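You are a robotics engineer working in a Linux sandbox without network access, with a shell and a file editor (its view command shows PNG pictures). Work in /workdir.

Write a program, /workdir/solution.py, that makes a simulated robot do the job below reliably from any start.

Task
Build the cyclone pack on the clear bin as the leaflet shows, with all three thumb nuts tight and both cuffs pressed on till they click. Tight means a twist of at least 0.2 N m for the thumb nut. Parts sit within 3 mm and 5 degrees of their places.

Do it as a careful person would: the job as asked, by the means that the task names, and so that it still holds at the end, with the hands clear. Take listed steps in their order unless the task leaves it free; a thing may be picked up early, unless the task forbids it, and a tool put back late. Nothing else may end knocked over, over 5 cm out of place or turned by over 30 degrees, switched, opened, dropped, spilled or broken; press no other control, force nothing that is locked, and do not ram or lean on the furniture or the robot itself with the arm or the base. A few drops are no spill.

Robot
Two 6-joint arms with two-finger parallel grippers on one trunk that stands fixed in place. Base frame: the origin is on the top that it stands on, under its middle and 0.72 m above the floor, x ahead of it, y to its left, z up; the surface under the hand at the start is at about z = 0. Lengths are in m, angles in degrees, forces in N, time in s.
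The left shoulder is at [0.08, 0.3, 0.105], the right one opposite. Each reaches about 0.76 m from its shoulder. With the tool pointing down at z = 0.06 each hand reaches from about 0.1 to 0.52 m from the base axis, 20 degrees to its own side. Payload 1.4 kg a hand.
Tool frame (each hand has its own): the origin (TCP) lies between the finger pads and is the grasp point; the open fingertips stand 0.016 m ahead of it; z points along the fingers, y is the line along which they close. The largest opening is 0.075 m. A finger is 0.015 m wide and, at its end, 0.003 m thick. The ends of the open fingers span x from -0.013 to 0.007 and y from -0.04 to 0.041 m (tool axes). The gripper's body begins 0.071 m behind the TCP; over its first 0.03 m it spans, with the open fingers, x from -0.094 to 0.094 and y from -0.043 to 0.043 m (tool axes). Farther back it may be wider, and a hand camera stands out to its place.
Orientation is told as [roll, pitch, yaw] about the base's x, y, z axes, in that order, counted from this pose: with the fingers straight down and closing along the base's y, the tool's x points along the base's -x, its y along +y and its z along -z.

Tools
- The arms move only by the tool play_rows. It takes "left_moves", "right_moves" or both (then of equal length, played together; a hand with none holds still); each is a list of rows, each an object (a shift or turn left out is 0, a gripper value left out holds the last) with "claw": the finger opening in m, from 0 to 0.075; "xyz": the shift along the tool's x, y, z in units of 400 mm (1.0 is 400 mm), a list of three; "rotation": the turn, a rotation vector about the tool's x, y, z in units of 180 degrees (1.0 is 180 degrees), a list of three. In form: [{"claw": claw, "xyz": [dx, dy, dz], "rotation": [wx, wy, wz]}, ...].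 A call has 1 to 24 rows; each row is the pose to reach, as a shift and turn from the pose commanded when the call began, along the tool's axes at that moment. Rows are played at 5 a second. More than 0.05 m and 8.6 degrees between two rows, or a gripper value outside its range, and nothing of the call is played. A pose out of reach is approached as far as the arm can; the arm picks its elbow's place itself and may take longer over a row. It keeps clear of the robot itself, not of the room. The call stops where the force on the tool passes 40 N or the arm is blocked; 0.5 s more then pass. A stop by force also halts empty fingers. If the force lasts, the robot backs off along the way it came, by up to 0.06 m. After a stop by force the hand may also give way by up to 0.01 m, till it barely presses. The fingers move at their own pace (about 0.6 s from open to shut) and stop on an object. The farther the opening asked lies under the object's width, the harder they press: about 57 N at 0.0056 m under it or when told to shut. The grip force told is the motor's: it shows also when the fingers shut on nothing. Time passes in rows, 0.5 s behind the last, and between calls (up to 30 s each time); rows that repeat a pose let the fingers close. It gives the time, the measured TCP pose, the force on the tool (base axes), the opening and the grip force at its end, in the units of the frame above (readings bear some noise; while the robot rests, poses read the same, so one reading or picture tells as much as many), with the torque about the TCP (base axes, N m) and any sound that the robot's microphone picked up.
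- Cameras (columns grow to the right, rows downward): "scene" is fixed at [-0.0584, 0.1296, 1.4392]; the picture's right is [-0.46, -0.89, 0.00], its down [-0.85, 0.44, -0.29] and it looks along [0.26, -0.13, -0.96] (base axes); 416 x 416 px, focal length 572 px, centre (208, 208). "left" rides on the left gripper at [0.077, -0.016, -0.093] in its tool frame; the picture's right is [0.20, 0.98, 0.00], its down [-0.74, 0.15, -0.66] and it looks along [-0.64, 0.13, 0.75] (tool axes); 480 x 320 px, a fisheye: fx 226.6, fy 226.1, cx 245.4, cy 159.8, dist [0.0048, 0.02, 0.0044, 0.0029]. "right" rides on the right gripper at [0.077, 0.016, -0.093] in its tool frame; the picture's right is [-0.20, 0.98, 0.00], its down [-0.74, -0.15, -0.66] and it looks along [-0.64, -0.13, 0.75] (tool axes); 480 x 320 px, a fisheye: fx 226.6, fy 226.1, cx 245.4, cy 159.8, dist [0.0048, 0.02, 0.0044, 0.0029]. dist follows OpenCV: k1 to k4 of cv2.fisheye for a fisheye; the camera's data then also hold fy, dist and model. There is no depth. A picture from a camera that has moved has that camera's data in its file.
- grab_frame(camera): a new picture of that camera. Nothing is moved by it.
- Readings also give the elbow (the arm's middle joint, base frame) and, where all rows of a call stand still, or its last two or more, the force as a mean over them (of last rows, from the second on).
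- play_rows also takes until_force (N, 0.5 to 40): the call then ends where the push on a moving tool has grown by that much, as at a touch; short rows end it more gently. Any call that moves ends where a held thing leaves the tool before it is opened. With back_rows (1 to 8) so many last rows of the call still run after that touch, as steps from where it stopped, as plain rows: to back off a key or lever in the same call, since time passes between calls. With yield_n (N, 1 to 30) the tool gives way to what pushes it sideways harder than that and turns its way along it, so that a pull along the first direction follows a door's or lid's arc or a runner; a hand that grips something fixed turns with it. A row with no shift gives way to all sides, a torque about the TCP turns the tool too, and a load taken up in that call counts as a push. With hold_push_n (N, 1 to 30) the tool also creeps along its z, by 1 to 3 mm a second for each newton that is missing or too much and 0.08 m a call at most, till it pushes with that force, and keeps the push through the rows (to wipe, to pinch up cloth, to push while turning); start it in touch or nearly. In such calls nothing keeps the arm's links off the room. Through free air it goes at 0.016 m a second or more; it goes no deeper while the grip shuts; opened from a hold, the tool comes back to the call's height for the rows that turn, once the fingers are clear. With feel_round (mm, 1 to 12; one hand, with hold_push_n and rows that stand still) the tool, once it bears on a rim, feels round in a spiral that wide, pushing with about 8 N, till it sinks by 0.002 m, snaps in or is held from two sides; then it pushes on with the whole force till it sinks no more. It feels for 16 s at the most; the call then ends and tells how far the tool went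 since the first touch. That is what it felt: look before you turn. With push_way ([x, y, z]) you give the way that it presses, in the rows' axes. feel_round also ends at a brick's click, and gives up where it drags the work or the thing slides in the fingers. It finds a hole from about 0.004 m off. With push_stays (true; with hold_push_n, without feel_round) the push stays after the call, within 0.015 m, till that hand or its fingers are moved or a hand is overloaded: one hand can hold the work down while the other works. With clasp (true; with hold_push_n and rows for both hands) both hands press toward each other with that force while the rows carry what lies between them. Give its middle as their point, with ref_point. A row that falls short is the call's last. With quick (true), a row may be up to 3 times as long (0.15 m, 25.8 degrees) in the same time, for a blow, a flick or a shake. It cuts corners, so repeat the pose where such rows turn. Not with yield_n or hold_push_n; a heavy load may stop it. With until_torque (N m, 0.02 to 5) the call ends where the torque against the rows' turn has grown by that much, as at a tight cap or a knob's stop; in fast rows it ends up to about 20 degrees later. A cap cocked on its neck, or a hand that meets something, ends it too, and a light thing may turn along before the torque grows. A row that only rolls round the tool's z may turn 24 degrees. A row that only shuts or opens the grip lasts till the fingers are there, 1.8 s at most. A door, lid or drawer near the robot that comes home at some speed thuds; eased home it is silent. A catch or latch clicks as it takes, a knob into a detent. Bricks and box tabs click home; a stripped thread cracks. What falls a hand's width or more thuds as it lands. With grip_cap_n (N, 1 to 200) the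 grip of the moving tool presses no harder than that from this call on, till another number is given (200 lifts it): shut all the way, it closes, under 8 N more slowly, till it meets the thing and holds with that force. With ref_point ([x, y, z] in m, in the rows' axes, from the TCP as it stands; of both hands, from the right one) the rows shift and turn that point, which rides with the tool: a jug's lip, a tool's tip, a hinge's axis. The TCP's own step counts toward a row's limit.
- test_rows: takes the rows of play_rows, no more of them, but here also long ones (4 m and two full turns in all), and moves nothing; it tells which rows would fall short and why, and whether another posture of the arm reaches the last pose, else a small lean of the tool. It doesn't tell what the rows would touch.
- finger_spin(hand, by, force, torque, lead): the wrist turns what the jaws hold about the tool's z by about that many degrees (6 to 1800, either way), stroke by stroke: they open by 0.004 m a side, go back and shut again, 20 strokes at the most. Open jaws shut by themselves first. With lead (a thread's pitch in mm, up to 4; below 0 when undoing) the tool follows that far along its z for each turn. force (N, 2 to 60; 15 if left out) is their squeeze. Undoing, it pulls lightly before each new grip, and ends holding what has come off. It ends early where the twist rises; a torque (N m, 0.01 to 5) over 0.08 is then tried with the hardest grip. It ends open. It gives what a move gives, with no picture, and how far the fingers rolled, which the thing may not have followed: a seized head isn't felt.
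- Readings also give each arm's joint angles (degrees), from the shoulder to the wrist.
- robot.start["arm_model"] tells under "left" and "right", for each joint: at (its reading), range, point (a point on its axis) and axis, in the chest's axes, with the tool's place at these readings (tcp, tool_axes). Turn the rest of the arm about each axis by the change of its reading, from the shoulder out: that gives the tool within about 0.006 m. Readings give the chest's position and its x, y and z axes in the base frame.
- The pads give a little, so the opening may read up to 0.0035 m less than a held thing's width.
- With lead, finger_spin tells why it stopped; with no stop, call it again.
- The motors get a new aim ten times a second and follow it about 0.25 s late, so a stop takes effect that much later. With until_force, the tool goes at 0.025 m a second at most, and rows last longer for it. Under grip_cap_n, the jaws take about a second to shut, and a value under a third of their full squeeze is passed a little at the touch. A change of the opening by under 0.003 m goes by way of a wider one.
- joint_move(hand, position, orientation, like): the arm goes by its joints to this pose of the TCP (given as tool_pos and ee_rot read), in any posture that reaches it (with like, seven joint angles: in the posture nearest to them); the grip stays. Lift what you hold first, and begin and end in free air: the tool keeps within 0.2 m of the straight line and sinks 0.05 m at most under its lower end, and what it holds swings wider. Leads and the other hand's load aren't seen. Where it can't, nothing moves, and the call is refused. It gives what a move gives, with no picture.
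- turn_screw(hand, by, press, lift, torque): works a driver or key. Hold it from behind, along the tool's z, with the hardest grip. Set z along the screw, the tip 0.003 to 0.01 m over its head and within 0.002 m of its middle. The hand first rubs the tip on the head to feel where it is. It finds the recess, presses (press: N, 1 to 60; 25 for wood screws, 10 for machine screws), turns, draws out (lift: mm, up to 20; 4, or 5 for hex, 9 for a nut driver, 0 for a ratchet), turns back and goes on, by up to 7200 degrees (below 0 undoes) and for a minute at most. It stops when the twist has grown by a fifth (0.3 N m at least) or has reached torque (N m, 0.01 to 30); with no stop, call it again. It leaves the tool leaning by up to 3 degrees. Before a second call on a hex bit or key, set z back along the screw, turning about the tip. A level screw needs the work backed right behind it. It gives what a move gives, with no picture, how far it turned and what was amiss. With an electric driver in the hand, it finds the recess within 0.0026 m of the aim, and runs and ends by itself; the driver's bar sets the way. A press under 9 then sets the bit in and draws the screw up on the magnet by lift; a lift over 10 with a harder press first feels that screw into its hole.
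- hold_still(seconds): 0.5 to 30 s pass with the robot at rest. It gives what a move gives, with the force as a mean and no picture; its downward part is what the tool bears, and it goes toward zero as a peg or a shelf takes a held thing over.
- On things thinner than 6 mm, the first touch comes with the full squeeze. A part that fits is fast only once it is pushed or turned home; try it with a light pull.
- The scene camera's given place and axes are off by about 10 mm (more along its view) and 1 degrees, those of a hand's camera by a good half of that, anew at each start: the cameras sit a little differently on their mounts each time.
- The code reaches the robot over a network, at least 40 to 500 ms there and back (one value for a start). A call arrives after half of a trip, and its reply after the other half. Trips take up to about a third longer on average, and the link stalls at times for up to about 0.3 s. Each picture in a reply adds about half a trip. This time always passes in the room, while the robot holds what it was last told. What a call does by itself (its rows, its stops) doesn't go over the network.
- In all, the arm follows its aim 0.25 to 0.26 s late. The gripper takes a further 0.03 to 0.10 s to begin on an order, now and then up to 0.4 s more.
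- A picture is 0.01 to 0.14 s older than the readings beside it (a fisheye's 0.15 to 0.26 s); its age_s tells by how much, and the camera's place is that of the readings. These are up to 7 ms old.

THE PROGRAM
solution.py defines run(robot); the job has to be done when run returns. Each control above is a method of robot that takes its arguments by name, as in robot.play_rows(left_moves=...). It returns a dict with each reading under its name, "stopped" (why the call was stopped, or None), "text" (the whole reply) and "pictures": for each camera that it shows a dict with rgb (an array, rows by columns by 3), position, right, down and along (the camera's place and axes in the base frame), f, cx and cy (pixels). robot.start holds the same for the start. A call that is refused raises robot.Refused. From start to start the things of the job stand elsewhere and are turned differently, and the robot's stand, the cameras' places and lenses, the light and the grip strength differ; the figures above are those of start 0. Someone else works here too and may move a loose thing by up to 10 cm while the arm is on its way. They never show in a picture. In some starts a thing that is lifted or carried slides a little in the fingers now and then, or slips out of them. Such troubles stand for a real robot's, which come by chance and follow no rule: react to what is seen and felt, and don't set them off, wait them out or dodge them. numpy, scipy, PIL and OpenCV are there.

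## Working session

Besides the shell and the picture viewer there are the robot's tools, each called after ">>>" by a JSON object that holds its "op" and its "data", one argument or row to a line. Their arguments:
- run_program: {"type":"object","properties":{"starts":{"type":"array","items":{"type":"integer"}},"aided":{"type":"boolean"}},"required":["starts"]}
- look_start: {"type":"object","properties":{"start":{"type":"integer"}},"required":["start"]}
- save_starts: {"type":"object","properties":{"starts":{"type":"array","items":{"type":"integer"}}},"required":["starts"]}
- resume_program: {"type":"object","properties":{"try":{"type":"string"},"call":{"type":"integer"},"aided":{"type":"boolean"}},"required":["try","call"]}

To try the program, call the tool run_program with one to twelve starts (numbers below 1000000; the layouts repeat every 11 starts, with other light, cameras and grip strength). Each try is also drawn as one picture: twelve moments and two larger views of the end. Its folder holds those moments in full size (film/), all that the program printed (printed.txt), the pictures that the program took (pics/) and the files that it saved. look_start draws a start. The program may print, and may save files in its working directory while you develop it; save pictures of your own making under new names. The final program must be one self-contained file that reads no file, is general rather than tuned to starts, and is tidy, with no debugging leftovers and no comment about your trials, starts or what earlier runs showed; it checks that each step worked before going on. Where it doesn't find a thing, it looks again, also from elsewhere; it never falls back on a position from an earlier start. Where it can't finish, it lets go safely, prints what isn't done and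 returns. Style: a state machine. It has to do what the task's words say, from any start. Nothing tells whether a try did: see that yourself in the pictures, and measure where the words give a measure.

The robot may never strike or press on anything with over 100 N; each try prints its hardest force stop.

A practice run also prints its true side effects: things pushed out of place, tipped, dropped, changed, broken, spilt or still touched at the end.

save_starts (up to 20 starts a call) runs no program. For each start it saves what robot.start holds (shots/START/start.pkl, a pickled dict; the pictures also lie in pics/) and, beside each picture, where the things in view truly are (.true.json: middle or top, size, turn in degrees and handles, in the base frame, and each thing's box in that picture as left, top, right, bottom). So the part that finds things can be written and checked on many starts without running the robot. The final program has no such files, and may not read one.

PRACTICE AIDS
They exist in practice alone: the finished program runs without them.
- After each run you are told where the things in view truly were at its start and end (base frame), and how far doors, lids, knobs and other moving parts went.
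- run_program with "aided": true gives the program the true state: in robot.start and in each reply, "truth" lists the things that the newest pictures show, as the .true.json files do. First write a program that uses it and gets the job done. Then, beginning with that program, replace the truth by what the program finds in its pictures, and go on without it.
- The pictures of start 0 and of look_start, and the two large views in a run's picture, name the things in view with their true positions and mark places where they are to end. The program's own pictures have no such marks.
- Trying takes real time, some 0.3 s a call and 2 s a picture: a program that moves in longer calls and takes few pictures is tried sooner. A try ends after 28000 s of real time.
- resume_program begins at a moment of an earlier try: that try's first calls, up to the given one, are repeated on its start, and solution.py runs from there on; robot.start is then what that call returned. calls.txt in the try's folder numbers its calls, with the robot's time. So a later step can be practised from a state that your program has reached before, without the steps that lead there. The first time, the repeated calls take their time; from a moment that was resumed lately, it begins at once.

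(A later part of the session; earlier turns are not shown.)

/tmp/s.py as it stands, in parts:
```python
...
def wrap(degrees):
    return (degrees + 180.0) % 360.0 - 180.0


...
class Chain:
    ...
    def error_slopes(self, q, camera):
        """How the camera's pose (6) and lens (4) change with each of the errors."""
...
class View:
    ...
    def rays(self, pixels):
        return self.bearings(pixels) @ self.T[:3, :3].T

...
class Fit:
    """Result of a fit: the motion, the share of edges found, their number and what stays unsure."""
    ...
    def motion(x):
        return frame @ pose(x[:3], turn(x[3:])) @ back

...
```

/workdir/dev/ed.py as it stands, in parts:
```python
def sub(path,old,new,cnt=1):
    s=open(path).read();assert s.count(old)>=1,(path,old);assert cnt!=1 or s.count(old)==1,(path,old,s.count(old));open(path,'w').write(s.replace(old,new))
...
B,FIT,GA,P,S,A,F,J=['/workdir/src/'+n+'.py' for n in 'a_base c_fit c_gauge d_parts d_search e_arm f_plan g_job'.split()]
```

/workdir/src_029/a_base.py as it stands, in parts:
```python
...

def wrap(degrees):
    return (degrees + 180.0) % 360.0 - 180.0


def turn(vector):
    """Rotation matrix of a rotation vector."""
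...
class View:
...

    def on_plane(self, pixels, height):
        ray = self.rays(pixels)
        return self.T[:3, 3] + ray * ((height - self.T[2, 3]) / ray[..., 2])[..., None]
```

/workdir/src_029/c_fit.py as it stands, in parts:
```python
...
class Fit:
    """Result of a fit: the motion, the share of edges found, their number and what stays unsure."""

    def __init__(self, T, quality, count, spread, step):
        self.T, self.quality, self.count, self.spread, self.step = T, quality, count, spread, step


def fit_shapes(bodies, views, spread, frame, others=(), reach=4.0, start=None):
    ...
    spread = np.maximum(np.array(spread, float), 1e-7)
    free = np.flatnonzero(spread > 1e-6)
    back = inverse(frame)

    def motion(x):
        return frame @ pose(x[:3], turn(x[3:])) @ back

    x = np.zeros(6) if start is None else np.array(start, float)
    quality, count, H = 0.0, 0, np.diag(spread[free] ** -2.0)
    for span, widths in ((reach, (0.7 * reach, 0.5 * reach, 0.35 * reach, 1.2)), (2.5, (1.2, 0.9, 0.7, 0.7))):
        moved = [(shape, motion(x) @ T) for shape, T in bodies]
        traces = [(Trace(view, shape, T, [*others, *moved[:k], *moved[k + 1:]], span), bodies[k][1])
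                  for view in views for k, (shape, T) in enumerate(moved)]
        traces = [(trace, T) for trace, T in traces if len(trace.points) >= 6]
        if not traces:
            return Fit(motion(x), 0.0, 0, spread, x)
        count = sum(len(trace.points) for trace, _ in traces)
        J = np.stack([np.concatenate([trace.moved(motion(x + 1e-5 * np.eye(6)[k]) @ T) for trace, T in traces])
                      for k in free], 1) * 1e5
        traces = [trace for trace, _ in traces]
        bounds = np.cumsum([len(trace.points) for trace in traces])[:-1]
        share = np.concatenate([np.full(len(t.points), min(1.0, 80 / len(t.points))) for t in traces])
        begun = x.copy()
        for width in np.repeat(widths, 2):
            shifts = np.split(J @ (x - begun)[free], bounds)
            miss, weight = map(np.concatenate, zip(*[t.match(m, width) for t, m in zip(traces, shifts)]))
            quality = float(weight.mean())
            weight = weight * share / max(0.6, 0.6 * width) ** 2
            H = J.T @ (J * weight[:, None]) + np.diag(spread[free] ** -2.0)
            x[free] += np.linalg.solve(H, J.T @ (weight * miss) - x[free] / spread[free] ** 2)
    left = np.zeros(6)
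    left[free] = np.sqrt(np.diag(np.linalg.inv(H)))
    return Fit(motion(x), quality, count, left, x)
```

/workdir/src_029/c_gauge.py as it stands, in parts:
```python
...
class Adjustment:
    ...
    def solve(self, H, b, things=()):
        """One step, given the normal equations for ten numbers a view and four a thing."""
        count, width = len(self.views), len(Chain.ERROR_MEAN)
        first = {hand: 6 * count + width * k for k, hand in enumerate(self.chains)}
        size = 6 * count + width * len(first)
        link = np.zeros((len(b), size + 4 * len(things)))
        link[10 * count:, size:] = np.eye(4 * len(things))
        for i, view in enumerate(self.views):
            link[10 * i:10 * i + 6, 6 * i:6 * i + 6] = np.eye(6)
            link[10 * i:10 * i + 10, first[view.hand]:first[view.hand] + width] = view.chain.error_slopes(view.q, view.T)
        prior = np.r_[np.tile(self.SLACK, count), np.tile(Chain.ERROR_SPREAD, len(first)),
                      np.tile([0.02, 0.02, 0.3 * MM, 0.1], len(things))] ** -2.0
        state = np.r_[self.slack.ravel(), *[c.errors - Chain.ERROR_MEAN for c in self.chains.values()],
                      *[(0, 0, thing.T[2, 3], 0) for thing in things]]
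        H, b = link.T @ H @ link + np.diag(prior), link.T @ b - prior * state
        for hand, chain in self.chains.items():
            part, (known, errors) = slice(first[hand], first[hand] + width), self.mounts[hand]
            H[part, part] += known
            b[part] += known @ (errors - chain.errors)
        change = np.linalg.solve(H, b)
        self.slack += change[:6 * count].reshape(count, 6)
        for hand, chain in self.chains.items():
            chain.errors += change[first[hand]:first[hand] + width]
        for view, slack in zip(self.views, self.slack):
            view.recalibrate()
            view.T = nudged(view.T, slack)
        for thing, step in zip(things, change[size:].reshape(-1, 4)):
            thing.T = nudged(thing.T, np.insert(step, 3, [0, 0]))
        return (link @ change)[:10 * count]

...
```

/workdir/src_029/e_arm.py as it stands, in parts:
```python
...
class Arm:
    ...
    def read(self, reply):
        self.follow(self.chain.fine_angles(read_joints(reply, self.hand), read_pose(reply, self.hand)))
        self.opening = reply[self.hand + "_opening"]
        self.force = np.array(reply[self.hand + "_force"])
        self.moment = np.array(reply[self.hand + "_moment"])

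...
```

```bash
cd /workdir; cat src/d_search.py
```

```text
# ---------------------------------------------------------------- finding things

TABLE_LOW, TABLE_HIGH = np.array([-0.02, -0.42]), np.array([0.78, 0.42])


def table_colour(views):
    """The colour that the table has in these views of one camera."""
    points = np.array([(x, y, 0) for x in np.arange(0.05, 0.55, 0.02) for y in np.arange(-0.35, 0.35, 0.02)])
    colours = np.vstack([sample(view.rgb, view.project(points[view.shows(points)])) for view in views])
    light = colours.sum(1, dtype=float)
    low, high = np.percentile(light, [45, 75])
    return np.median(colours[(light >= low) & (light <= high)], axis=0)


def open_pixels(view, things):
    """Mask of the pixels that show neither the hand nor one of the things that hide what is behind them."""
    mask = view.free_pixels()
    for thing in things:
        points = apply(inverse(view.T) @ thing.T, thing.kind.skin)
        outline = view.pixels_of(points[points[:, 2] > 0])
        if len(outline) and thing.kind is not BIN:
            cv2.fillConvexPoly(mask, cv2.convexHull(np.round(outline).astype(np.int32)), 0)
    return mask


class Overhead:
    """Views laid on level planes and averaged, so that what lies in a plane comes out sharp."""

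    CELL, BLOCK = 1.5 * MM, 8

    def __init__(self, views, kinds, things):
        self.views, self.rings = views, {}
        self.blocks = np.ceil((TABLE_HIGH - TABLE_LOW) / self.CELL / self.BLOCK).astype(int)
        self.masks = [open_pixels(view, things) for view in views]
        keys = {self.key(r, z) for kind in kinds for _, _, r, z in kind.shape.circles}
        for height in {z for _, z in keys}:
            field = self.field(height)
            self.rings.update({(r, z): self.ring(r, field) for r, z in keys if z == height})

    @staticmethod
    def key(radius, z):
        return round(radius, 4), round(z / 0.002) * 0.002

    def picture(self, z, paint, blank, blank_weight):
        """The mean, on the plane z, of a blank and of what paint makes of the views' colours."""
        steps = [(np.arange(-1, count + 1) + 0.5) * self.BLOCK - 0.5 for count in self.blocks]
        grid = np.dstack([*np.meshgrid(*steps, indexing="ij"), np.zeros(self.blocks + 2)]) * self.CELL
        grid += [*TABLE_LOW, z]
        total = np.zeros((*((self.blocks + 2) * self.BLOCK), len(blank) + 1), np.float32)
        for view, mask in zip(self.views, self.masks):
            pixels = view.project(grid)
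            way = view.T[:3, 3] - grid
            distance = np.linalg.norm(way, axis=2)
            weight = np.clip(0.2 * way[..., 2] / distance ** 2 - 0.25, 0, 0.75) ** 2 * view.inside(pixels)
            weight[weight > 0] *= ~view.behind_other_arm(grid[weight > 0])
            if not weight.any():
                continue
            rows, columns = [slice(max(0, k.min() - 1), k.max() + 2) for k in np.nonzero(weight)]
            fine = cv2.resize(np.dstack([pixels, weight])[rows, columns].astype(np.float32), None,
                              fx=self.BLOCK, fy=self.BLOCK)
            image = np.dstack([paint(view.rgb / np.float32(view.chain.white)), mask]).astype(np.float32)
            layer = cv2.remap(image, fine[..., :2], None, cv2.INTER_LINEAR)
            weight = layer[..., -1] * fine[..., 2]
            layer[..., -1] = 1
            total[rows.start * self.BLOCK:rows.stop * self.BLOCK,
                  columns.start * self.BLOCK:columns.stop * self.BLOCK] += layer * weight[..., None]
        total = total[self.BLOCK:-self.BLOCK, self.BLOCK:-self.BLOCK]
        return (total[..., :-1] + blank_weight * np.float32(blank)) / (total[..., -1:] + blank_weight)

    def field(self, z):
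        """The direction of the plane's edges as cosine and sine of twice their angle, weak ones scaled down."""
        picture = np.log(self.picture(z, np.asarray, (1, 1, 1), 1e-4) + 0.15)
        a, b = cv2.Scharr(picture, -1, 0, 1) / 32, cv2.Scharr(picture, -1, 1, 0) / 32
        scale = (a * a + b * b).sum(2) + 0.03 ** 2
        return (a * a - b * b).sum(2) / scale, (2 * a * b).sum(2) / scale

    def ring(self, radius, field):
        """How well a circle about each cell lies on edges."""
        span = int(radius / self.CELL) + 2
        a, b = np.mgrid[-span:span + 1, -span:span + 1]
        near = np.maximum(0, 1 - np.abs(np.hypot(a, b) - radius / self.CELL))
        angle = 2 * np.arctan2(b, a)
        return sum(cv2.filter2D(part, -1, (wave(angle) * near / near.sum()).astype(np.float32),
                                borderType=cv2.BORDER_CONSTANT) for part, wave in zip(field, (np.cos, np.sin)))

    def peaks(self, score):
        """The cells and points of the table where score is highest."""
        cells = np.argwhere(score == cv2.dilate(score, np.ones((11, 11), np.uint8)))
        cells = cells[np.argsort(-score[tuple(cells.T)])[:40]]
        return [(tuple(cell), [*(TABLE_LOW + cell * self.CELL), 0]) for cell in cells]

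    def patches(self, kind):
        """Spots where the table shows most of a part's colour, shadows left aside."""
        def likeness(colours):
            light = np.log(colours.mean(2) + 0.15)
            busy = cv2.GaussianBlur(np.hypot(cv2.Scharr(light, -1, 1, 0), cv2.Scharr(light, -1, 0, 1)), (0, 0), 2) ** 2
            return np.exp(-colour_miss(kind, colours) ** 2) * busy / (busy + 0.4)

        like = self.picture(kind.width / 2, likeness, [0], 0.04)[..., 0]
        return [pose(point) for _, point in self.peaks(cv2.GaussianBlur(like, (0, 0), 0.35 * kind.width / self.CELL))]

    def guesses(self, kind):
        """The likeliest poses of a thing of this kind that stands on the table."""
        circles = kind.shape.circles
        weights = np.sqrt(circles[:, 2]) / np.sqrt(circles[:, 2]).sum()
        maps = [self.rings[self.key(r, z)] * np.float32(weight) for (_, _, r, z), weight in zip(circles, weights)]
        best, yaws = np.full(maps[0].shape, -1.0, np.float32), np.zeros(maps[0].shape)
        for yaw in range(0, kind.period, 2) if kind.period else [0]:
            shifts = np.round(-circles[:, :3] @ yaw_turn(yaw)[:2].T / self.CELL).astype(int)
            score = sum(np.roll(one, shift, (0, 1)) for one, shift in zip(maps, shifts))
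            yaws[score > best] = yaw
            best = np.maximum(best, score)
        return [pose(point, yaw_turn(yaws[cell])) for cell, point in self.peaks(best)]


class Hunt:
    """Searches for a part that may lie any way up, on the table or on something else."""

    CELL = 6 * MM

    def __init__(self, room, kind, views):
        self.room, self.kind, self.views, self.obstacles = room, kind, views, room.obstacles()
        self.reach = 9 * MM + 0.4 * max(kind.radius, kind.height / 2)
        alike = room.of(kind) + [thing for thing in room.loose()
                                 if colour_miss(kind, np.array(thing.kind.colour) / 100) < 1.3]
        self.colour_maps, self.edge_maps = [], {}
        for view in views:
            like = np.exp(-colour_miss(kind, view.rgb / view.chain.white) ** 2).astype(np.float32)
            a, b = np.split(view.slopes() / np.float32(20), 2, 2)
            strength, mask = (a * a + b * b).sum(2), open_pixels(view, alike)
            busy = cv2.GaussianBlur(np.sqrt(strength), (0, 0), 3) ** 2
            colour = np.dstack([np.log(like * busy / (busy + 16) + 0.1) * mask, mask])
            weight = cv2.dilate(like * mask, np.ones((5, 5), np.uint8)) * view.free_pixels() / (strength + 64)
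            edges = np.dstack([(a * a - b * b).sum(2) * weight, (2 * a * b).sum(2) * weight])
            self.colour_maps.append(cv2.GaussianBlur(colour, (0, 0), 2))
            self.edge_maps[view] = cv2.GaussianBlur(edges, (0, 0), 2.2 if kind.period else 1.6)

    def votes(self, points):
        """How well the views agree that the part's colour is at each of the points that are free, but not in the air."""
        total = np.full((len(points), 2), [math.log(0.13), 1.0])
        for view, colours in zip(self.views, self.colour_maps):
            near = np.clip(3 - np.linalg.norm(points - view.T[:3, 3], axis=1) / 0.16, 0, 1)
            total += sample(colours, view.project(points)) * near[:, None]
        votes = (np.exp(total[:, 0] / total[:, 1]) - 0.1) ** 2 * (total[:, 1] > 2.2)
        some = np.flatnonzero(votes > 0.003)
        if len(some):
            spheres = balls(points[some])
            borne = np.minimum(distances(spheres, self.room.supports()), points[some, 2]) < 0.045
            votes[some] *= borne & (distances(spheres, self.obstacles) > 4 * MM)
        return votes

    def centres(self, clues, count):
        """The points round which there is most of the part's colour; if there are clues, near one of them."""
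        grid = np.mgrid[2:116, -65:66, 1:35].T * self.CELL
        near = np.any([np.linalg.norm(grid[0] - clue * [1, 1, 0], axis=2) < 0.17 for clue in clues], 0)
        near = np.broadcast_to(near | (not clues), grid[0, ..., 0].shape)
        votes = np.zeros(grid.shape[:3])
        votes[:, near] = [self.votes(layer[near]) for layer in grid]
        votes = gaussian_filter(votes, 0.35 * self.kind.radius / self.CELL, mode="constant")
        for _ in range(count):
            centre = grid[np.unravel_index(votes.argmax(), votes.shape)]
            votes[np.linalg.norm(grid - centre, axis=3) < 1.2 * self.reach] = 0
            yield centre

    def outline(self, view, T):
        """Some edge points of the part at T that show in the view, and their doubled directions as complex numbers."""
        shape, eye = self.kind.shape, apply(inverse(T), view.T[:3, 3])
        points, ways = shape.edges(eye)
        keep = np.flatnonzero(np.abs((points * ways)[:, :2].sum(1)) < 1e-6)
        keep = keep[::1 + len(keep) // 70]
        keep = keep[~shape.hides(points[keep], eye)]
        points, ahead = apply(T, points[keep]), apply(T, points[keep] + ways[keep] * MM)
        along = (view.project(ahead) - view.project(points)) @ [1, 1j]
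        return points, (-(along / abs(along)) ** 2).astype(np.complex64)

    def poses_near(self, centre):
        """For each slant of the part, its best pose near centre with the score of its outline."""
        kind, cell = self.kind, self.reach / (10 if self.kind.period else 7)
        span = int((math.hypot(kind.radius, kind.height / 2) + self.reach) / cell) + 2
        grid = np.mgrid[-span:span + 1, -span:span + 1, -span:span + 1].T.reshape(-1, 3) * cell
        middles = np.flatnonzero(np.linalg.norm(grid, axis=1) <= self.reach)
        middles = middles[distances(balls(centre + grid[middles]), self.obstacles) > 0]
        views = nearest_views(self.views, centre, self.room.bodies())[:5]
        fields = [sample(self.edge_maps[view], view.project(centre + grid)).view(np.complex64)[:, 0] for view in views]
        for R in kind.slants() if len(middles) and len(views) > 1 else []:
            T, score, count = pose(centre - R[:, 2] * kind.height / 2, R), 0, 40
            for view, field in zip(views, fields):
                points, ways = self.outline(view, T)
                offsets = np.round((points - centre) / cell).astype(int) @ (2 * span + 1) ** np.arange(3)
                score, count = score + (field[middles[:, None] + offsets] @ ways.conj()).real, count + len(points)
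            yield shifted(T, grid[middles[score.argmax()]]), score.max() / count

    def guesses(self, clues):
        """The likeliest poses of the part."""
        kind = self.kind
        found = [pair for centre in self.centres(clues, 7) for pair in self.poses_near(centre)]
        poses = [T for T, _ in sorted(found, key=lambda pair: -pair[1])[:100] if self.room.could_hold(kind, T, 12 * MM)]
        return [T @ pose(R=yaw_turn(yaw)) for T in poses[:3 if kind.period else 20]
                for yaw in range(0, kind.period or 1, 15)]


def colour_miss(kind, colours):
    """How far colours, in shares of the table's, are from a part's; up to 1 passes."""
    miss = np.log((colours + 0.05) / (np.array(kind.colour) / 100 + 0.05))
    level = miss.mean(-1)
    return np.maximum(np.abs(level) / 0.7, np.linalg.norm(miss - level[..., None], axis=-1) / 0.38)


def has_colour(kind, T, views, bodies):
    """Whether the views show the part's colour where it would be."""
    if kind.colour is None:
        return True
    points = apply(T, [(x, y, kind.tips + 4 * MM) for x, y in ring(8, 0.4 * kind.width)])
    colours = np.vstack([sample(view.rgb, view.project(points[in_sight(view, points, bodies)])) / view.chain.white
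                         for view in views])
    return not len(colours) or colour_miss(kind, np.median(colours, axis=0)) < 1


def in_sight(view, points, bodies):
    shown = view.shows(points)
    shown[shown] = ~hidden_by(bodies, points[shown], view.T[:3, 3])
    return shown


def nearest_views(views, point, bodies):
    """The views that show a point, the nearest first."""
    views = [view for view in views if view.sees(point, 0.5) and in_sight(view, point[None], bodies)[0]]
    return sorted(views, key=lambda view: norm(view.T[:3, 3] - point))


TRUNK = blocks((0, 0, 0, 0.05, 0, 0.6))
ARM_BASES = blocks(*[(0.06, y, 0, *row) for y in (-0.3, 0.3) for row in ((0.034, 0, 0.06), (0.055, 0.06, 0.15))])
BEYOND_THE_TABLE = blocks((0.45, -0.62, 0, 0, 0, 0.1, 0.4, 0.2), (0.45, 0.64, 0, 0, 0, 0.06, 0.4, 0.2))


class Room:
    """What is known to be on the table."""

    def __init__(self):
        self.things, self.fixtures = [], np.vstack([TRUNK, ARM_BASES, BEYOND_THE_TABLE])
        self.height_doubt = 2 * MM

    def of(self, kind):
        return [thing for thing in self.things if thing.kind is kind]

    def loose(self):
        return [thing for thing in self.things if thing.kind.width and not thing.fitted]

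    def missing(self):
        return [kind for kind, count in COUNTS.items() if len(self.of(kind)) < count]

    def bodies(self, but=None):
        return [(thing.kind.shape, thing.T) for thing in self.things if thing is not but]

    def supports(self, but=None):
        return np.vstack([blocks()] + [thing.bulk() for thing in self.things if thing is not but])

    def obstacles(self, but=None):
        return np.vstack([self.fixtures, self.supports(but)])

    def space_for(self, kind, T, but=None):
        """The gap that would be left round a thing at T."""
        return clearance(balls(apply(T, kind.skin)), self.obstacles(but))

    def could_hold(self, kind, T, slack):
        """Whether a thing at T would be on the table and overlap no other by more than slack."""
        middle = apply(T, UP * kind.height / 2)
        apart = all(norm(thing.middle() - middle) > 0.4 * (thing.kind.width + kind.width) for thing in self.loose())
        within = 0.01 < middle[0] < (0.74 if lean_of(T) < 8 else 0.66) and kind.lowest(T) > -slack - 4 * MM
        return apart and within and self.space_for(kind, T) > -slack

    def free_points(self):
        """Points just above the table, or above the pack, where a thing could be."""
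        points = np.array([(x, y, 0.012) for x in np.arange(0.01, 0.73, 0.015) for y in np.arange(-0.39, 0.39, 0.015)])
        for pack in self.of(BIN):
            points[np.linalg.norm(points - pack.T[:3, 3], axis=1) < 0.075, 2] = 0.155
        return points[distances(balls(points), self.obstacles()) > 5 * MM]

    def add_leaflet(self, spots):
        """Fits the leaning board with the leaflet to the spots that belong to no thing, and keeps clear of it."""
        spots = spots[(spots[:, 2] > 0.012) & (spots[:, 0] > 0.2) & (np.abs(spots) < [0.9, 0.42, 0.4]).all(1)]
        spots = spots[distances(balls(spots), self.obstacles()) > 0.015]
        if len(spots) < 10:
            return
        terms, weights = np.c_[np.ones(len(spots)), spots[:, 1:]], np.ones(len(spots))
        for width in (30, 20, 10, 5, 5, 4):
            front, skew, lean = np.linalg.lstsq(terms * weights[:, None], spots[:, 0] * weights, rcond=None)[0]
            weights = 1 / (1 + ((spots[:, 0] - terms @ [front, skew, lean]) / (width * MM)) ** 2)
        low, high = spots[weights > 0.4].min(0), spots[weights > 0.4].max(0)
        y, half = (low[1] + high[1]) / 2, (high[1] - low[1]) / 2 + 0.04
        steps = [(front + skew * y + lean * z + 0.096, y, 0, 0, 0, z + 0.015, 0.1, half, -math.atan(skew))
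                 for z in np.arange(0, high[2] + 0.03, 0.015)]
        self.fixtures = np.vstack([self.fixtures, blocks(*steps)])

    def fit(self, kind, T, views, but=None, spread=4 * MM, reach=4.0, most=8, least=0.25, free=False):
        """A thing's pose near T, and how well the views bear it out. Unless free, it keeps its height and lean.

        The answer is None if the views together show fewer edges than the share least of the thing's own.
        """
        middle, others = apply(T, UP * kind.height / 2), self.bodies(but)
        views = nearest_views(views, middle, others)[:most]
        turning = 0.15 if 8 < lean_of(T) < 172 else 0.05 * bool(kind.period)
        frame, spreads = pose(middle), [spread, spread, self.height_doubt, 0, 0, turning]
        if free:
            frame, spreads = pose(middle, T[:3, :3]), [spread, spread, spread, 0.2, 0.2, 0.2 * bool(kind.period)]
        fit = fit_shapes([(kind.shape, T)], views, spreads, frame, others, reach)
        if fit.count < least * len(kind.shape.edges(np.array([0.2, 0, 0.3]))[0]):
            return T, None
        return fit.T @ T, fit.quality * has_colour(kind, fit.T @ T, views, others)

    def refined(self, kind, guesses, views, *stages, **options):
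        """The guesses after rough fits, the best first; each stage gives a reach and how many guesses are kept."""
        for reach, keep in stages:
            fits = [self.fit(kind, T, views, None, reach * MM, reach, 4, **options) for T in guesses]
            guesses = [T for T, _ in sorted(fits, key=lambda fit: -(fit[1] or 0))][:keep]
        return guesses

    def doubtful(self, view, but):
        """The loose things that should show in the view and do not."""
        near = [thing for thing in self.loose() if thing is not but and view.sees(thing.T[:3, 3], 0.3)]
        qualities = [self.fit(thing.kind, thing.T, [view], thing, MM)[1] for thing in near]
        return [thing for thing, quality in zip(near, qualities) if quality is not None and quality < 0.12]

    def take_stock(self, views, fallen_too=False):
        """Forgets the loose things that are not in their places and searches the table for all that are missing."""
        for thing in self.loose():
            quality = self.fit(thing.kind, thing.T, views, thing, MM)[1]
            if quality is not None and quality < 0.22:
                self.things.remove(thing)
        kinds = sorted(self.missing(), key=lambda kind: -kind.radius)
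        overhead = Overhead(views, kinds, self.things)
        standing = [overhead.guesses(kind) for kind in kinds]
        overhead.rings.clear()
        for kind, guesses in zip(kinds, standing):
            wanted = COUNTS[kind] - len(self.of(kind))
            guesses = [T for T in guesses if self.could_hold(kind, T, 4 * MM)][:wanted + 4]
            if fallen_too and not kind.period:
                guesses += self.fallen_guesses(kind, overhead.patches(kind), wanted + 3, views)
            self.adopt(kind, [self.fit(kind, T, views, least=1.0) for T in guesses], 0.3, 3 * MM)
        for view in views:
            view.gradient = None

    def fallen_guesses(self, kind, patches, count, views):
        """The likeliest poses of a part that lies on its side or its head in one of the patches."""
        gaps = distances(balls([T[:3, 3] + UP * kind.width / 2 for T in patches]), self.obstacles())
        rests = [pose(R=yaw_turn(yaw)) @ kind.leaning(kind.lying) for yaw in range(0, 360, 20)]
        guesses = []
        for patch in [T for T, space in zip(patches, gaps) if space > 0.25 * kind.width][:count]:
            best = self.refined(kind, [patch @ rest for rest in rests], views, (9, len(rests)), (6, 4))
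            slid = [shifted(T, T[:3, 2] * [1, 1, 0] * share * kind.height) for T in best for share in (-0.2, 0.2)]
            guesses += self.refined(kind, best + slid, views, (6, 4))
            if not kind.two_way:
                guesses += self.refined(kind, [patch @ kind.leaning(180)], views, (7, 1))
        return guesses

    def find_askew(self, views, clues):
        """Searches round the clues for missing parts that rest on other things."""
        for kind in [kind for kind in self.missing() if kind.width]:
            guesses = Hunt(self, kind, views).guesses(clues)
            fits = [self.fit(kind, T, views, None, 3 * MM, 3, least=1.0 if kind.period else 2.0, free=True)
                    for T in self.refined(kind, guesses, views, (6, 10), (4, 5), least=1.0, free=True)]
            self.adopt(kind, [(kind.levelled(T), quality) for T, quality in fits], 0.36, 10 * MM)
        for view in views:
            view.gradient = None

    def adopt(self, kind, fits, least, slack):
        """Takes the fits that are better than least for things; in doubt a thing is not upside down."""
        for T, quality in sorted(fits, key=lambda fit: 0.015 * (lean_of(fit[0]) > 172) - (fit[1] or 0)):
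            if (quality or 0) > least and kind in self.missing() and self.could_hold(kind, T, slack):
                self.things.append(Thing(kind, T))
```

```bash
cd /workdir; cat > dev/tidy1.py <<'EOF'
exec(open('/workdir/dev/ed.py').read())
sub(B,'''def wrap(degrees):
    return (degrees + 180.0) % 360.0 - 180.0


''','')
sub(B,'''

    def on_plane(self, pixels, height):
        ray = self.rays(pixels)
        return self.T[:3, 3] + ray * ((height - self.T[2, 3]) / ray[..., 2])[..., None]
''','\n')
sub(FIT,'''    """Result of a fit: the motion, the share of edges found, their number and what stays unsure."""

    def __init__(self, T, quality, count, spread, step):
        self.T, self.quality, self.count, self.spread, self.step = T, quality, count, spread, step
''','''    """Result of a fit: the motion, the share of edges found, their number and the motion's six numbers."""

    def __init__(self, T, quality, count, step):
        self.T, self.quality, self.count, self.step = T, quality, count, step
''')
sub(FIT,"    quality, count, H = 0.0, 0, np.diag(spread[free] ** -2.0)\n","    quality, count = 0.0, 0\n")
sub(FIT,"return Fit(motion(x), 0.0, 0, spread, x)","return Fit(motion(x), 0.0, 0, x)")
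sub(FIT,'''    left = np.zeros(6)
    left[free] = np.sqrt(np.diag(np.linalg.inv(H)))
    return Fit(motion(x), quality, count, left, x)''','''    return Fit(motion(x), quality, count, x)''')
sub(GA,'''            link[10 * i:10 * i + 10, first[view.hand]:first[view.hand] + width] = view.chain.error_slopes(view.q, view.T)
''','''            own = slice(first[view.hand], first[view.hand] + width)
            link[10 * i:10 * i + 10, own] = view.chain.error_slopes(view.q, view.T)
''')
sub(S,'''"""How well the views agree that the part's colour is at each of the points that are free, but not in the air."""''','''"""How well the views agree that the part's colour is at each point that is free but not in mid-air."""''')
EOF
python3 dev/tidy1.py; grep -n "Fit(" src/*.py; awk 'length>120 {print FILENAME": "FNR}' src/*.py; cat src/e_arm.py src/f_plan.py
```

```text
src/c_fit.py:209:            return Fit(motion(x), 0.0, 0, x)
src/c_fit.py:224:    return Fit(motion(x), quality, count, x)


# ---------------------------------------------------------------- the hand's body

def finger_spheres():
    """One finger in the tool frame, with y counted outwards from its pad."""
    spheres = []
    for z in (14.5, 11, 7, 2.5, -3, -9, -16, -24, -33, -44, -56):
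        radius = np.interp(-z, [-16, 12, 45, 60], [3, 7.6, 22, 25]) / 2
        back = np.interp(-z, [-16, -8, 40, 60], [-6, -12, -55, -75]) + radius
        front = 7 - radius
        count = 2 + int((front - back) / max(4.5, 1.5 * radius))
        spheres += [(x, radius, z, radius) for x in np.linspace(back, front, count)]
    return np.array(spheres + [(-88, 14, -60, 12)]) * MM


FINGER = finger_spheres()
PALM = np.array([(x, y, -79, 13) for x in (-82, -56, -30, -4) for y in (-32, -11, 11, 32)]
                + [(-44, 0, -112, 44), (-44, 0, -150, 40)]) * MM
CAMERA = np.array([(85, -18, -102, 20), (57, -12, -104, 10), (35, -8, -110, 10), (15, -4, -116, 10)]) * MM
HAND_OUTLINE = np.array([(-44, 0, -130, 50), (-44, 0, -70, 65), (-10, 30, -15, 32), (-10, -30, -15, 32),
                         (75, 0, -102, 40)]) * MM


def hand_spheres(hand, opening):
    finger = FINGER + [0, opening / 2, 0, 0]
    return np.vstack([finger, finger * [1, -1, 1, 1], PALM, CAMERA * [1, SIDE[hand], 1, 1]])


def placed_spheres(T, spheres):
    return np.c_[apply(T, spheres[:, :3]), spheres[:, 3]]


# ---------------------------------------------------------------- moving an arm

class Arm:
    """One arm: what it reads, what it was told, and moves in true coordinates."""

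    STIFFNESS = np.array([80.0, 80.0, 80.0, 10.0, 10.0, 10.0])

    def __init__(self, rig, hand):
        start = rig.robot.start
        self.rig, self.hand = rig, hand
        self.chain = Chain(start["arm_model"][hand], np.array(start["chest position"]))
        self.q = read_joints(start, hand)
        self.drift = np.zeros(6)
        self.read(start)
        self.command = self.chain.forward(self.q)
        self.claw, self.stopped, self.in_step, self.pushing = self.opening, False, False, 0.0

    def read(self, reply):
        self.follow(self.chain.fine_angles(read_joints(reply, self.hand), read_pose(reply, self.hand)))
        self.opening = reply[self.hand + "_opening"]
        self.force = np.array(reply[self.hand + "_force"])
        self.moment = np.array(reply[self.hand + "_moment"])

    def follow(self, q):
        self.drift = np.clip(self.drift + (q - self.q) / Chain.PLAY, -1, 1)
        self.q = q

    def pose(self):
        """Where the tool truly is."""
        return self.chain.true_pose(self.q, self.drift)

    def rows(self, commands, claw=None):
        """Rows for play_rows that lead through the commanded poses."""
        rows, back, last = [], inverse(self.command), np.zeros(3)
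        for T in commands:
            step = back @ T
            short = turn_vector(step[:3, :3]) / math.pi
            long = short * (1 - 2 / max(norm(short), 1e-9))
            last = long if norm(short) > 0.2 and norm(long - last) < norm(short - last) else short
            rows.append({"xyz": (step[:3, 3] / 0.4).tolist(), "rotation": last.tolist()})
            if claw is not None:
                rows[-1]["claw"] = float(np.clip(claw, 0, 0.075))
        return rows

    def play(self, commands, claw=None, **options):
        """Plays the commanded poses."""
        self.claw = self.claw if claw is None else claw
        for first in range(0, len(commands), 24):
            chunk = commands[first:first + 24]
            reply = self.rig.call("play_rows", **{self.hand + "_moves": self.rows(chunk, claw)}, **options)
            self.command = chunk[-1]
            self.stopped = bool(reply["stopped"]) or "out of reach" in reply["text"]
            if self.stopped:
                self.command, self.in_step, self.pushing = self.chain.forward(self.q), False, 0.0
                return

    def get_in_step(self):
        """Makes the robot's commanded pose a known one again, as it is lost at each stop."""
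        if not self.in_step:
            self.command = self.chain.forward(self.q)
            angles = Rotation.from_matrix(self.command[:3, :3] @ TOOL_DOWN).as_euler("xyz", degrees=True)
            try:
                self.rig.call("joint_move", hand=self.hand, position=self.command[:3, 3].tolist(),
                              orientation=angles.tolist(), like=np.insert(np.degrees(self.q), 2, 0).tolist())
                self.in_step = True
            except self.rig.robot.Refused:
                pass

    def along(self, path, pace=1.0):
        """Commanded poses, a row apart, that follow a path of joint angles and ease in and out."""
        fine = [path[0]]
        for a, b in zip(path, path[1:]):
            count = 1 + int(np.abs(b - a).max() / 0.04)
            fine += [a + (b - a) * k / count for k in range(1, count + 1)]
        poses = [self.chain.forward(q) for q in fine]
        steps = [gap(A, B) for A, B in zip(poses, poses[1:])]
        length = np.cumsum([0] + [max(norm(s[:3]) / 0.04, norm(s[3:]) / 0.13, 1e-9) for s in steps]) / pace
        count = int(length[-1]) + 3
        speed = np.minimum(1.0, 0.4 * np.minimum(np.arange(count) + 1, count - np.arange(count)))
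        marks = np.cumsum(speed) / speed.sum() * length[-1]
        return [self.chain.forward(np.array([np.interp(m, length, joint) for joint in np.array(fine).T]))
                for m in marks]

    def allows(self, path, claw=None):
        """Whether the robot itself finds nothing against a path of joint angles from here."""
        self.get_in_step()
        path = [self.q, *path]
        spans = np.array([np.abs(b - a).max() for a, b in zip(path, path[1:])]) + 1e-6
        counts = 1 + (spans / spans.sum() * (24 - len(spans))).astype(int)
        poses = [self.chain.forward(a + (b - a) * k / count)
                 for a, b, count in zip(path, path[1:], counts) for k in range(1, count + 1)]
        return "fall short" not in self.rig.call("test_rows", **{self.hand + "_moves": self.rows(poses, claw)})["text"]

    def travel(self, path, claw=None, pace=1.0):
        """Follows a path of joint angles; returns whether nothing stopped it."""
        self.get_in_step()
        commands = self.along([self.q, *path], pace)
        self.play(self.line(gap(self.command, commands[0]), 0.04) + commands[1:] + commands[-1:] * 2, claw)
        return not self.stopped

    def line(self, step, row=0.01):
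        """Commanded poses that go on by step (shift and turn) from the present command."""
        count = 1 + int(max(norm(step[:3]) / row, norm(step[3:]) / max(0.01, min(0.13, 8 * row))))
        return [nudged(self.command, step * k / count) for k in range(1, count + 1)]

    def shift(self, shift, row=0.01, **options):
        self.play(self.line(np.r_[shift, 0, 0, 0], row), **options)

    def glide(self, T, row=0.01, **options):
        """Goes straight to the true pose T, as far as the joints' friction lets it."""
        aim = self.chain.forward(self.q) @ inverse(self.chain.true_pose(self.q)) @ T
        self.play(self.line(gap(self.command, aim), row), **options)

    def rise_to(self, T):
        """Goes straight up to the height of T."""
        self.glide(at_height(self.pose(), max(T[2, 3], self.pose()[2, 3])), 0.008)

    def settle(self, T, within, tries=4):
        """Nudges the tool until its point is within (level, upright, turn) of T, unless something holds it."""
        for count in itertools.count():
            miss = gap(self.pose(), T)
            if norm(miss[:2]) < within[0] and abs(miss[2]) < within[1] and norm(miss[3:]) < within[2]:
                return True
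            if count == tries or norm(gap(self.chain.forward(self.q), self.command)[:3]) > 12 * MM:
                return False
            commands = self.line(0.8 * miss, min(0.005, max(1e-4, 0.51 * norm(miss[:3]))))
            self.play(commands + commands[-1:])

    def ease(self):
        """Takes the load off what the tool presses or pulls on."""
        self.glide(shifted(self.pose(), -UP * MM), 0.005)

    def is_held_down(self):
        """Tries with a light pull whether what the fingers hold is fast."""
        before = self.pose()
        self.glide(shifted(before, UP * 9 * MM), 0.006)
        fast = gap(before, self.pose())[2] < 2.5 * MM
        if fast:
            self.ease()
        return fast

    def grip(self, claw):
        self.play([self.command] * 3, claw)

    def press(self, force):
        """Pushes down on what the tool rests on, with the joints led so that the tool keeps its pose."""
        torque = self.chain.jacobian(self.q)[1][:3].T @ (-UP * (force - self.pushing))
        step = gap(self.chain.forward(self.q), self.chain.forward(self.q + torque / self.STIFFNESS))
        commands = self.line(step, 0.005)
        self.pushing = force
        self.play(commands + commands[-1:] * 2)

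    def holds(self, kind):
        return self.claw == 0 and abs(self.opening - kind.width + MM) < 4 * MM

    def look(self):
        """A view from the hand's camera, once the arm has come to rest."""
        self.play([self.command])
        picture, other = self.rig.call("grab_frame", camera=self.hand)["pictures"][self.hand], self.other()
        return View(picture, self.hand, self.chain, self.q, self.drift, self.opening, other.outline(other.q))

    def other(self):
        return self.rig.arms[HANDS[self.hand == "left"]]

    def outline(self, q):
        """A few spheres that cover the arm."""
        T, points, _, _ = self.chain.frames(q, True)
        upper = [(*(points[1] + (points[2] - points[1]) * share), 0.055) for share in (-0.25, 0, 0.25, 0.5, 0.75)]
        return np.vstack([upper, self.link_spheres(q), placed_spheres(T, HAND_OUTLINE)])

    def link_spheres(self, q):
        _, points, _, _ = self.chain.frames(q, True)
        centres = [points[2] + (points[3] - points[2]) * share for share in (0, 0.25, 0.5, 0.75, 1)]
        return np.c_[centres + [points[4], points[5]], [0.05, 0.04, 0.04, 0.04, 0.045, 0.042, 0.042]]

    def bulk(self, q):
        """Blocks that enclose the arm."""
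        return blocks(*[(x, y, 0, r, z - r, z + r) for x, y, z, r in self.outline(q)])


class Rig:
    """The robot with its two arms."""

    def __init__(self, robot):
        self.robot, self.sounds = robot, []
        self.arms = {hand: Arm(self, hand) for hand in HANDS}

    def call(self, name, **arguments):
        reply = getattr(self.robot, name)(**arguments)
        if "left_tool_pos" in reply:
            for arm in self.arms.values():
                arm.read(reply)
        self.sounds += [line for line in reply["text"].splitlines() if line.startswith("heard")]
        return reply


# ---------------------------------------------------------------- planning

PAD = np.array([-1.0, 0.0, 9.0]) * MM
SHOULDER = np.array([0.029, 0.0, 0.092])
TILTS = (20, 26, 14, 32, 8, 38, 0, 46)
BACK_TILTS = (-16, -25, -34, -40)
ALL_TILTS = (*TILTS, *range(54, 180, 6), *range(-174, -18, 6), 180)
PICK_SLACKS = (8 * MM, 5.5 * MM, 4 * MM)
SCREW_SLACK = 5 * MM
PARK = np.radians([-25, -35, 105, 70, 90, 0])
SURVEY = np.radians([
    [11, -36, 121, 77, 103, 35], [34, -35, 121, 81, 103, 47], [113, -36, 122, 75, 99, 28], [88, -37, 120, 80, 113, 54],
    [60, 5, 81, 78, 91, 2], [65, 0, 94, 46, 68, -25], [68, 15, 67, 80, 81, -28], [63, 16, 57, 80, 75, -28],
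    [30, 33, 44, 80, 69, -43], [25, 31, 45, 81, 113, 42], [31, 17, 64, 80, 107, 44], [24, 14, 71, 80, 116, 61],
    [-48, 17, 79, 79, 56, 96], [-2, 13, 75, 63, 68, -36], [-6, 16, 67, 76, 61, -53], [17, -5, 90, 80, 75, -47],
    [-7, -35, 119, 80, 71, -51], [-35, -37, 120, 81, 77, -39]])


def grasp_pose(kind, bearing, tilt):
    """The tool's pose in the frame of a part that it grips."""
    R = tool_axes(bearing, tilt)
    ahead = 7 * MM * abs(R[2, 2]) + 8 * MM * abs(R[2, 0])
    height = kind.tips + ahead if abs(tilt) <= 90 else min(kind.tips + ahead, kind.height - 3.5 * MM - ahead)
    return pose(UP * height - R @ PAD, R)


class Reach:
    """A straight way to a pose of the tool from the direction way, with its joint angles and what it costs."""

    def __init__(self, T, way, rise, aside, path, opening, room, cost):
        self.T, self.way, self.rise, self.aside, self.path = T, way, rise, aside, path
        self.opening, self.room, self.cost, self.barred = opening, room, cost, False


def plan_reach(arm, T, rise, width, slacks, obstacles, aside=np.zeros(3), slanting=False):
    """The way from rise above T to T with the fingers round something width wide, or None.

    A slanting way comes in along the fingers.
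    """
    way = -T[:3, 2] if slanting else UP
    top = arm.chain.solve(shifted(T, way * rise))
    if top is None:
        return None
    best = None
    for slack in slacks:
        opening = min(0.075, width + 2 * slack)
        body = hand_spheres(arm.hand, opening)
        shifts = [UP * z for z in np.linspace(0, rise, 2 + int(rise / 0.03))]
        shifts += [shift + aside for shift in shifts if aside.any()] + [way * z for _, _, z in shifts if slanting]
        spheres = np.vstack([placed_spheres(shifted(T, shift), body) for shift in shifts])
        room = clearance(spheres, obstacles)
        if (spheres[:, 2] > spheres[:, 3]).all() and (best is None or room > best[0] + 0.5 * MM):
            best = room, opening
        if room > 5 * MM or room < -6 * MM:
            break
    if best is None or best[0] < 1.0 * MM:
        return None
    path = [top, arm.chain.solve(T)]
    if path[-1] is None or clearance(arm.link_spheres(path[-1])[2:], obstacles) < 5 * MM:
        return None
    own = shoulder_gap(arm, top, spheres)
    if own < 0.04:
        return None
    limits = arm.chain.limits
    spare = np.degrees(np.minimum(np.array(path) - limits[:, 0], limits[:, 1] - np.array(path)).min())
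    cost = 3 * math.exp(-best[0] / (4 * MM)) + math.exp(-(spare - 3) / 4) + 0.15 * abs(path[-1][5])
    cost += 4 * math.exp((0.04 - own) / 0.012) + math.exp((26 - math.degrees(min(top[2], path[-1][2]))) / 6)
    return Reach(T, way, rise, aside, path, best[1], best[0], cost)


def shoulder_gap(arm, q, spheres):
    shoulder = arm.chain.points[0] * [1, 1, 0] + turn(arm.chain.axes[0] * q[0]) @ SHOULDER
    return (np.linalg.norm(spheres[:, :3] - shoulder, axis=1) - spheres[:, 3]).min()


def raised(arm, q, rise):
    """Joint angles with the tool higher by rise, leaning it further where that is needed."""
    T = shifted(arm.chain.true_pose(q), UP * rise)
    out = T[:3, 3] - arm.chain.points[0]
    axis = np.cross(out, UP) / norm(out[:2])
    for lean in range(0, 60, 8):
        found = arm.chain.solve(nudged(T, np.r_[0, 0, 0, axis * math.radians(lean)]))
        if found is not None:
            return found
    return None


def path_room(arm, path, body, obstacles, enough):
    """The least gap along a path of joint angles; near its ends a gap counts for more."""
    samples = [path[0]]
    for a, b in zip(path, path[1:]):
        count = 1 + int(np.abs((b - a) * [1, 1, 1, 0.6, 0.5, 0.4]).max() / 0.025)
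        samples += [a + (b - a) * k / count for k in range(1, count + 1)]
    ends = [arm.chain.true_pose(q) for q in (path[0], path[-1])]
    least = np.inf
    for k in np.random.default_rng(0).permutation(len(samples)):
        T = arm.chain.true_pose(samples[k])
        spheres = placed_spheres(T, body)
        if k % 3 == 0:
            spheres = np.vstack([spheres, arm.link_spheres(samples[k])[2:]])
        room = min(clearance(spheres, obstacles), (spheres[:, 2] - spheres[:, 3]).min())
        away = min(norm(gap(T, end) * [1, 1, 1, 0.1, 0.1, 0.1]) for end in ends)
        least = min(least, room + max(0.0, 12 * MM - 0.3 * away))
        if least < enough:
            break
    return least


def plan_route(arm, start, goal, body, obstacles, least, ample):
    """A path of joint angles from start to goal with a gap round body of least, better of ample; or None."""
    rises = (0, 0.03, 0.07, 0.12, 0.18, 0.25)
    ups = [[q if not rise else raised(arm, q, rise) for rise in rises] for q in (start, goal)]
    best, best_room = None, least
    for i, j in sorted(np.ndindex(len(rises), len(rises)), key=sum):
        if ups[0][i] is None or ups[1][j] is None:
            continue
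        path = [ups[0][i]] * (i > 0) + [ups[1][j]] * (j > 0) + [goal]
        room = path_room(arm, [start, *path], body, obstacles, best_room)
        if room > best_room:
            best, best_room = path, room
        if best_room > ample:
            break
    return best


def way_out(thing, lift, obstacles):
    """The level shift that frees a thing from what overhangs or closely hems it."""
    skin = apply(thing.T, thing.kind.skin)
    column = np.vstack([skin + UP * z for z in np.linspace(6 * MM, lift, 6)])
    shifts = [np.zeros(3)] + [np.array([x, y, 0]) for r in (5, 10, 16, 24) for x, y in ring(12, r * MM)]
    if clearance(balls(column), obstacles) > 3 * MM:
        return shifts[0]
    start = clearance(balls(skin), obstacles)
    shifts = [shift for shift in shifts if clearance(balls(skin + shift / 2), obstacles) >= min(start, 2 * MM)]
    return max(shifts, key=lambda shift: min(clearance(balls(column + shift), obstacles), 5 * MM) - 0.1 * norm(shift))


def grasps_at(kind, T, tilts):
    """Poses of the tool round a part at T, by tilt and bearing; one that lies on the table is gripped level."""
    lying = not kind.period and abs(T[2, 2]) < 0.999 and apply(T, UP * kind.height / 2)[2] < 0.05
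    keys = itertools.product(tilts, range(0, 360, 180 if lying else 15))
    poses = {(tilt, bearing): T @ grasp_pose(kind, bearing, tilt) for tilt, bearing in keys}
    return {key: tool for key, tool in poses.items() if tool[2, 2] < -0.45}


def plan_picks(arm, thing, obstacles):
    """The ways in which the arm can take a thing, by tilt and bearing."""
    kind, tilts = thing.kind, TILTS + BACK_TILTS
    if not thing.upright() and not kind.period:
        tilts = [tilt for tilt in ALL_TILTS
                 if clearance(placed_spheres(grasp_pose(kind, 0, tilt), PALM), kind.bulk) > 0]
    lift = min(kind.height - kind.tips + 0.022, 0.045) if thing.upright() else 0.045
    aside = way_out(thing, lift, obstacles) if thing.middle()[2] < 0.05 else np.zeros(3)
    picks = {key: plan_reach(arm, T, lift, kind.width, PICK_SLACKS, obstacles, aside, abs(T[2, 1]) > 0.14)
             for key, T in grasps_at(kind, thing.T, tilts).items()}
    return {key: pick for key, pick in picks.items() if pick}


def plan_places(arm, kind, goal, rise, obstacles, tilts):
    """The ways in which the arm can set a part down at goal from rise above it, by tilt and bearing."""
    places = {key: plan_reach(arm, T, rise, kind.width, (3.5 * MM,), obstacles)
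              for key, T in grasps_at(kind, goal, tilts).items()}
    for (tilt, _), place in places.items():
        if place and goal[2, 3] > 0 and lean_of(goal) < 1:
            place.cost += max(0, tilt - 32) / 4
    return {key: place for key, place in places.items() if place}


def rise_for(kind):
    """How far above its seat a part is clear of the pack."""
    clear = {TUBE: 0.114, SHROUD: 0.114, CONE: 0.133, PLATE: 0.154, NUT: 0.17}.get(kind, kind.entry + 9 * MM)
    return clear - kind.seat


class Transfer:
    """How one hand takes a part and brings it to the pose goal."""

    def __init__(self, arm, thing, pick, place, tilt, bearing):
        self.arm, self.thing, self.pick, self.place, self.tilt, self.bearing = arm, thing, pick, place, tilt, bearing
        self.cost = pick.cost + place.cost + abs(160 - lean_of(pick.T)) / 25 + 1.5 * (tilt in BACK_TILTS)
        self.grasp = grasp_pose(thing.kind, bearing, tilt)
        self.goal = place.T @ inverse(self.grasp)


def pair_up(thing, picks, places):
    """Transfers from the picks and places of both arms, the best first."""
    found = []
    for arm in picks:
        for (tilt, bearing), pick in picks[arm].items():
            fitting = [place for key, place in places[arm].items()
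                       if key[0] == tilt and (key[1] - bearing) % (thing.kind.period or 15) == 0]
            if fitting:
                found.append(Transfer(arm, thing, pick, min(fitting, key=lambda place: place.cost), tilt, bearing))
    return sorted(found, key=lambda transfer: transfer.cost)


def with_onward(transfers, onward):
    """The transfers with the cost of the best onward one added; none if there is no way onward."""
    for transfer in transfers * bool(onward):
        transfer.cost += onward[0].cost
    return transfers * bool(onward)


def gather(plan, spots, enough):
    """The transfers that plan finds for the first so many spots that have any, the best first."""
    found = itertools.islice(filter(None, map(plan, spots)), enough)
    return sorted(itertools.chain(*found), key=lambda transfer: transfer.cost)


class Swing:
    """How one hand turns a nut: with this tilt, from the heading start clockwise to the heading end."""

    def __init__(self, arm, tilt, start, end, reach):
        self.arm, self.tilt, self.start, self.end, self.reach = arm, tilt, start, end, reach
        self.worth = start - end - 2 * abs(tilt - 14)


def plan_swings(arm, centre, obstacles):
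    """Ways for the arm to turn a nut that is at centre, the best first."""
    found = []
    for tilt in (8, 14, 20, 26, 32):
        run = []
        for heading in range(180, -186, -5):
            reach = plan_reach(arm, pose(centre) @ grasp_pose(NUT, heading, tilt), 0.022, NUT.width, (SCREW_SLACK,),
                               obstacles)
            if reach and reach.room > 2.5 * MM and heading >= -180:
                run.append((heading, reach))
                continue
            run = run[max(0, len(run) - 28) // 2:][:28]
            if len(run) > 8:
                found.append(Swing(arm, tilt, run[0][0], run[-1][0], run[0][1]))
            run = []
    return sorted(found, key=lambda swing: -swing.worth)


def sight_of(view, points, bodies):
    """How well a view shows each of the points, from 0 to 1."""
    way = view.T[:3, 3] - points
    distance = np.linalg.norm(way, axis=1)
    worth = np.clip(0.28 * way[:, 2] / distance ** 2 - 0.35, 0, 0.6) / 0.6 * (distance > 0.13)
    worth[worth > 0] *= in_sight(view, points[worth > 0], bodies)
    return worth


def plan_looks(arm, view, points, need, room, count, seed, but=None):
    """Joint angles from which the arm's camera shows the points that are needed most, and from many sides.

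    view is any view that this camera has taken. need is lowered by what the looks will show. The thing
    but hides nothing.
    """
    low, high = np.radians([-50, -38, 35, 35, 55, -100]), np.radians([115, 50, 122, 82, 120, 100])
    body, obstacles, bodies = hand_spheres(arm.hand, 0.075), room.obstacles(), room.bodies(but)
    margin = 0.055 if room.missing() else 0.03
    wanted, parked, options = np.flatnonzero(need > 0.05 * need.max()), arm.other().outline(PARK), []
    for q in np.random.default_rng(seed).uniform(low, high, (1500, 6)):
        other = view.taken_from(q, parked)
        spheres = placed_spheres(other.tool, body)
        if ((spheres[:, 2] - spheres[:, 3]).min() > 0.1 and shoulder_gap(arm, q, spheres) > 0.06
                and clearance(np.vstack([spheres, arm.link_spheres(q)[2:]]), obstacles) > margin):
            options.append((sight_of(other, points[wanted], []) @ need[wanted], q, other))
    options = sorted(options, key=lambda option: -option[0])[:120]
    options = [(q, other.T[:3, 3], sight_of(other, points[wanted], bodies)) for _, q, other in options]
    chosen = []
    while options and len(chosen) < count:
        q, eye, worth = max(options, key=lambda option: option[2] @ need[wanted])
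        options = [option for option in options if norm(option[1] - eye) > 0.07]
        need[wanted] *= 1 - 0.4 * worth
        chosen.append(q)
    return sorted(chosen, key=lambda q: q[0])
```

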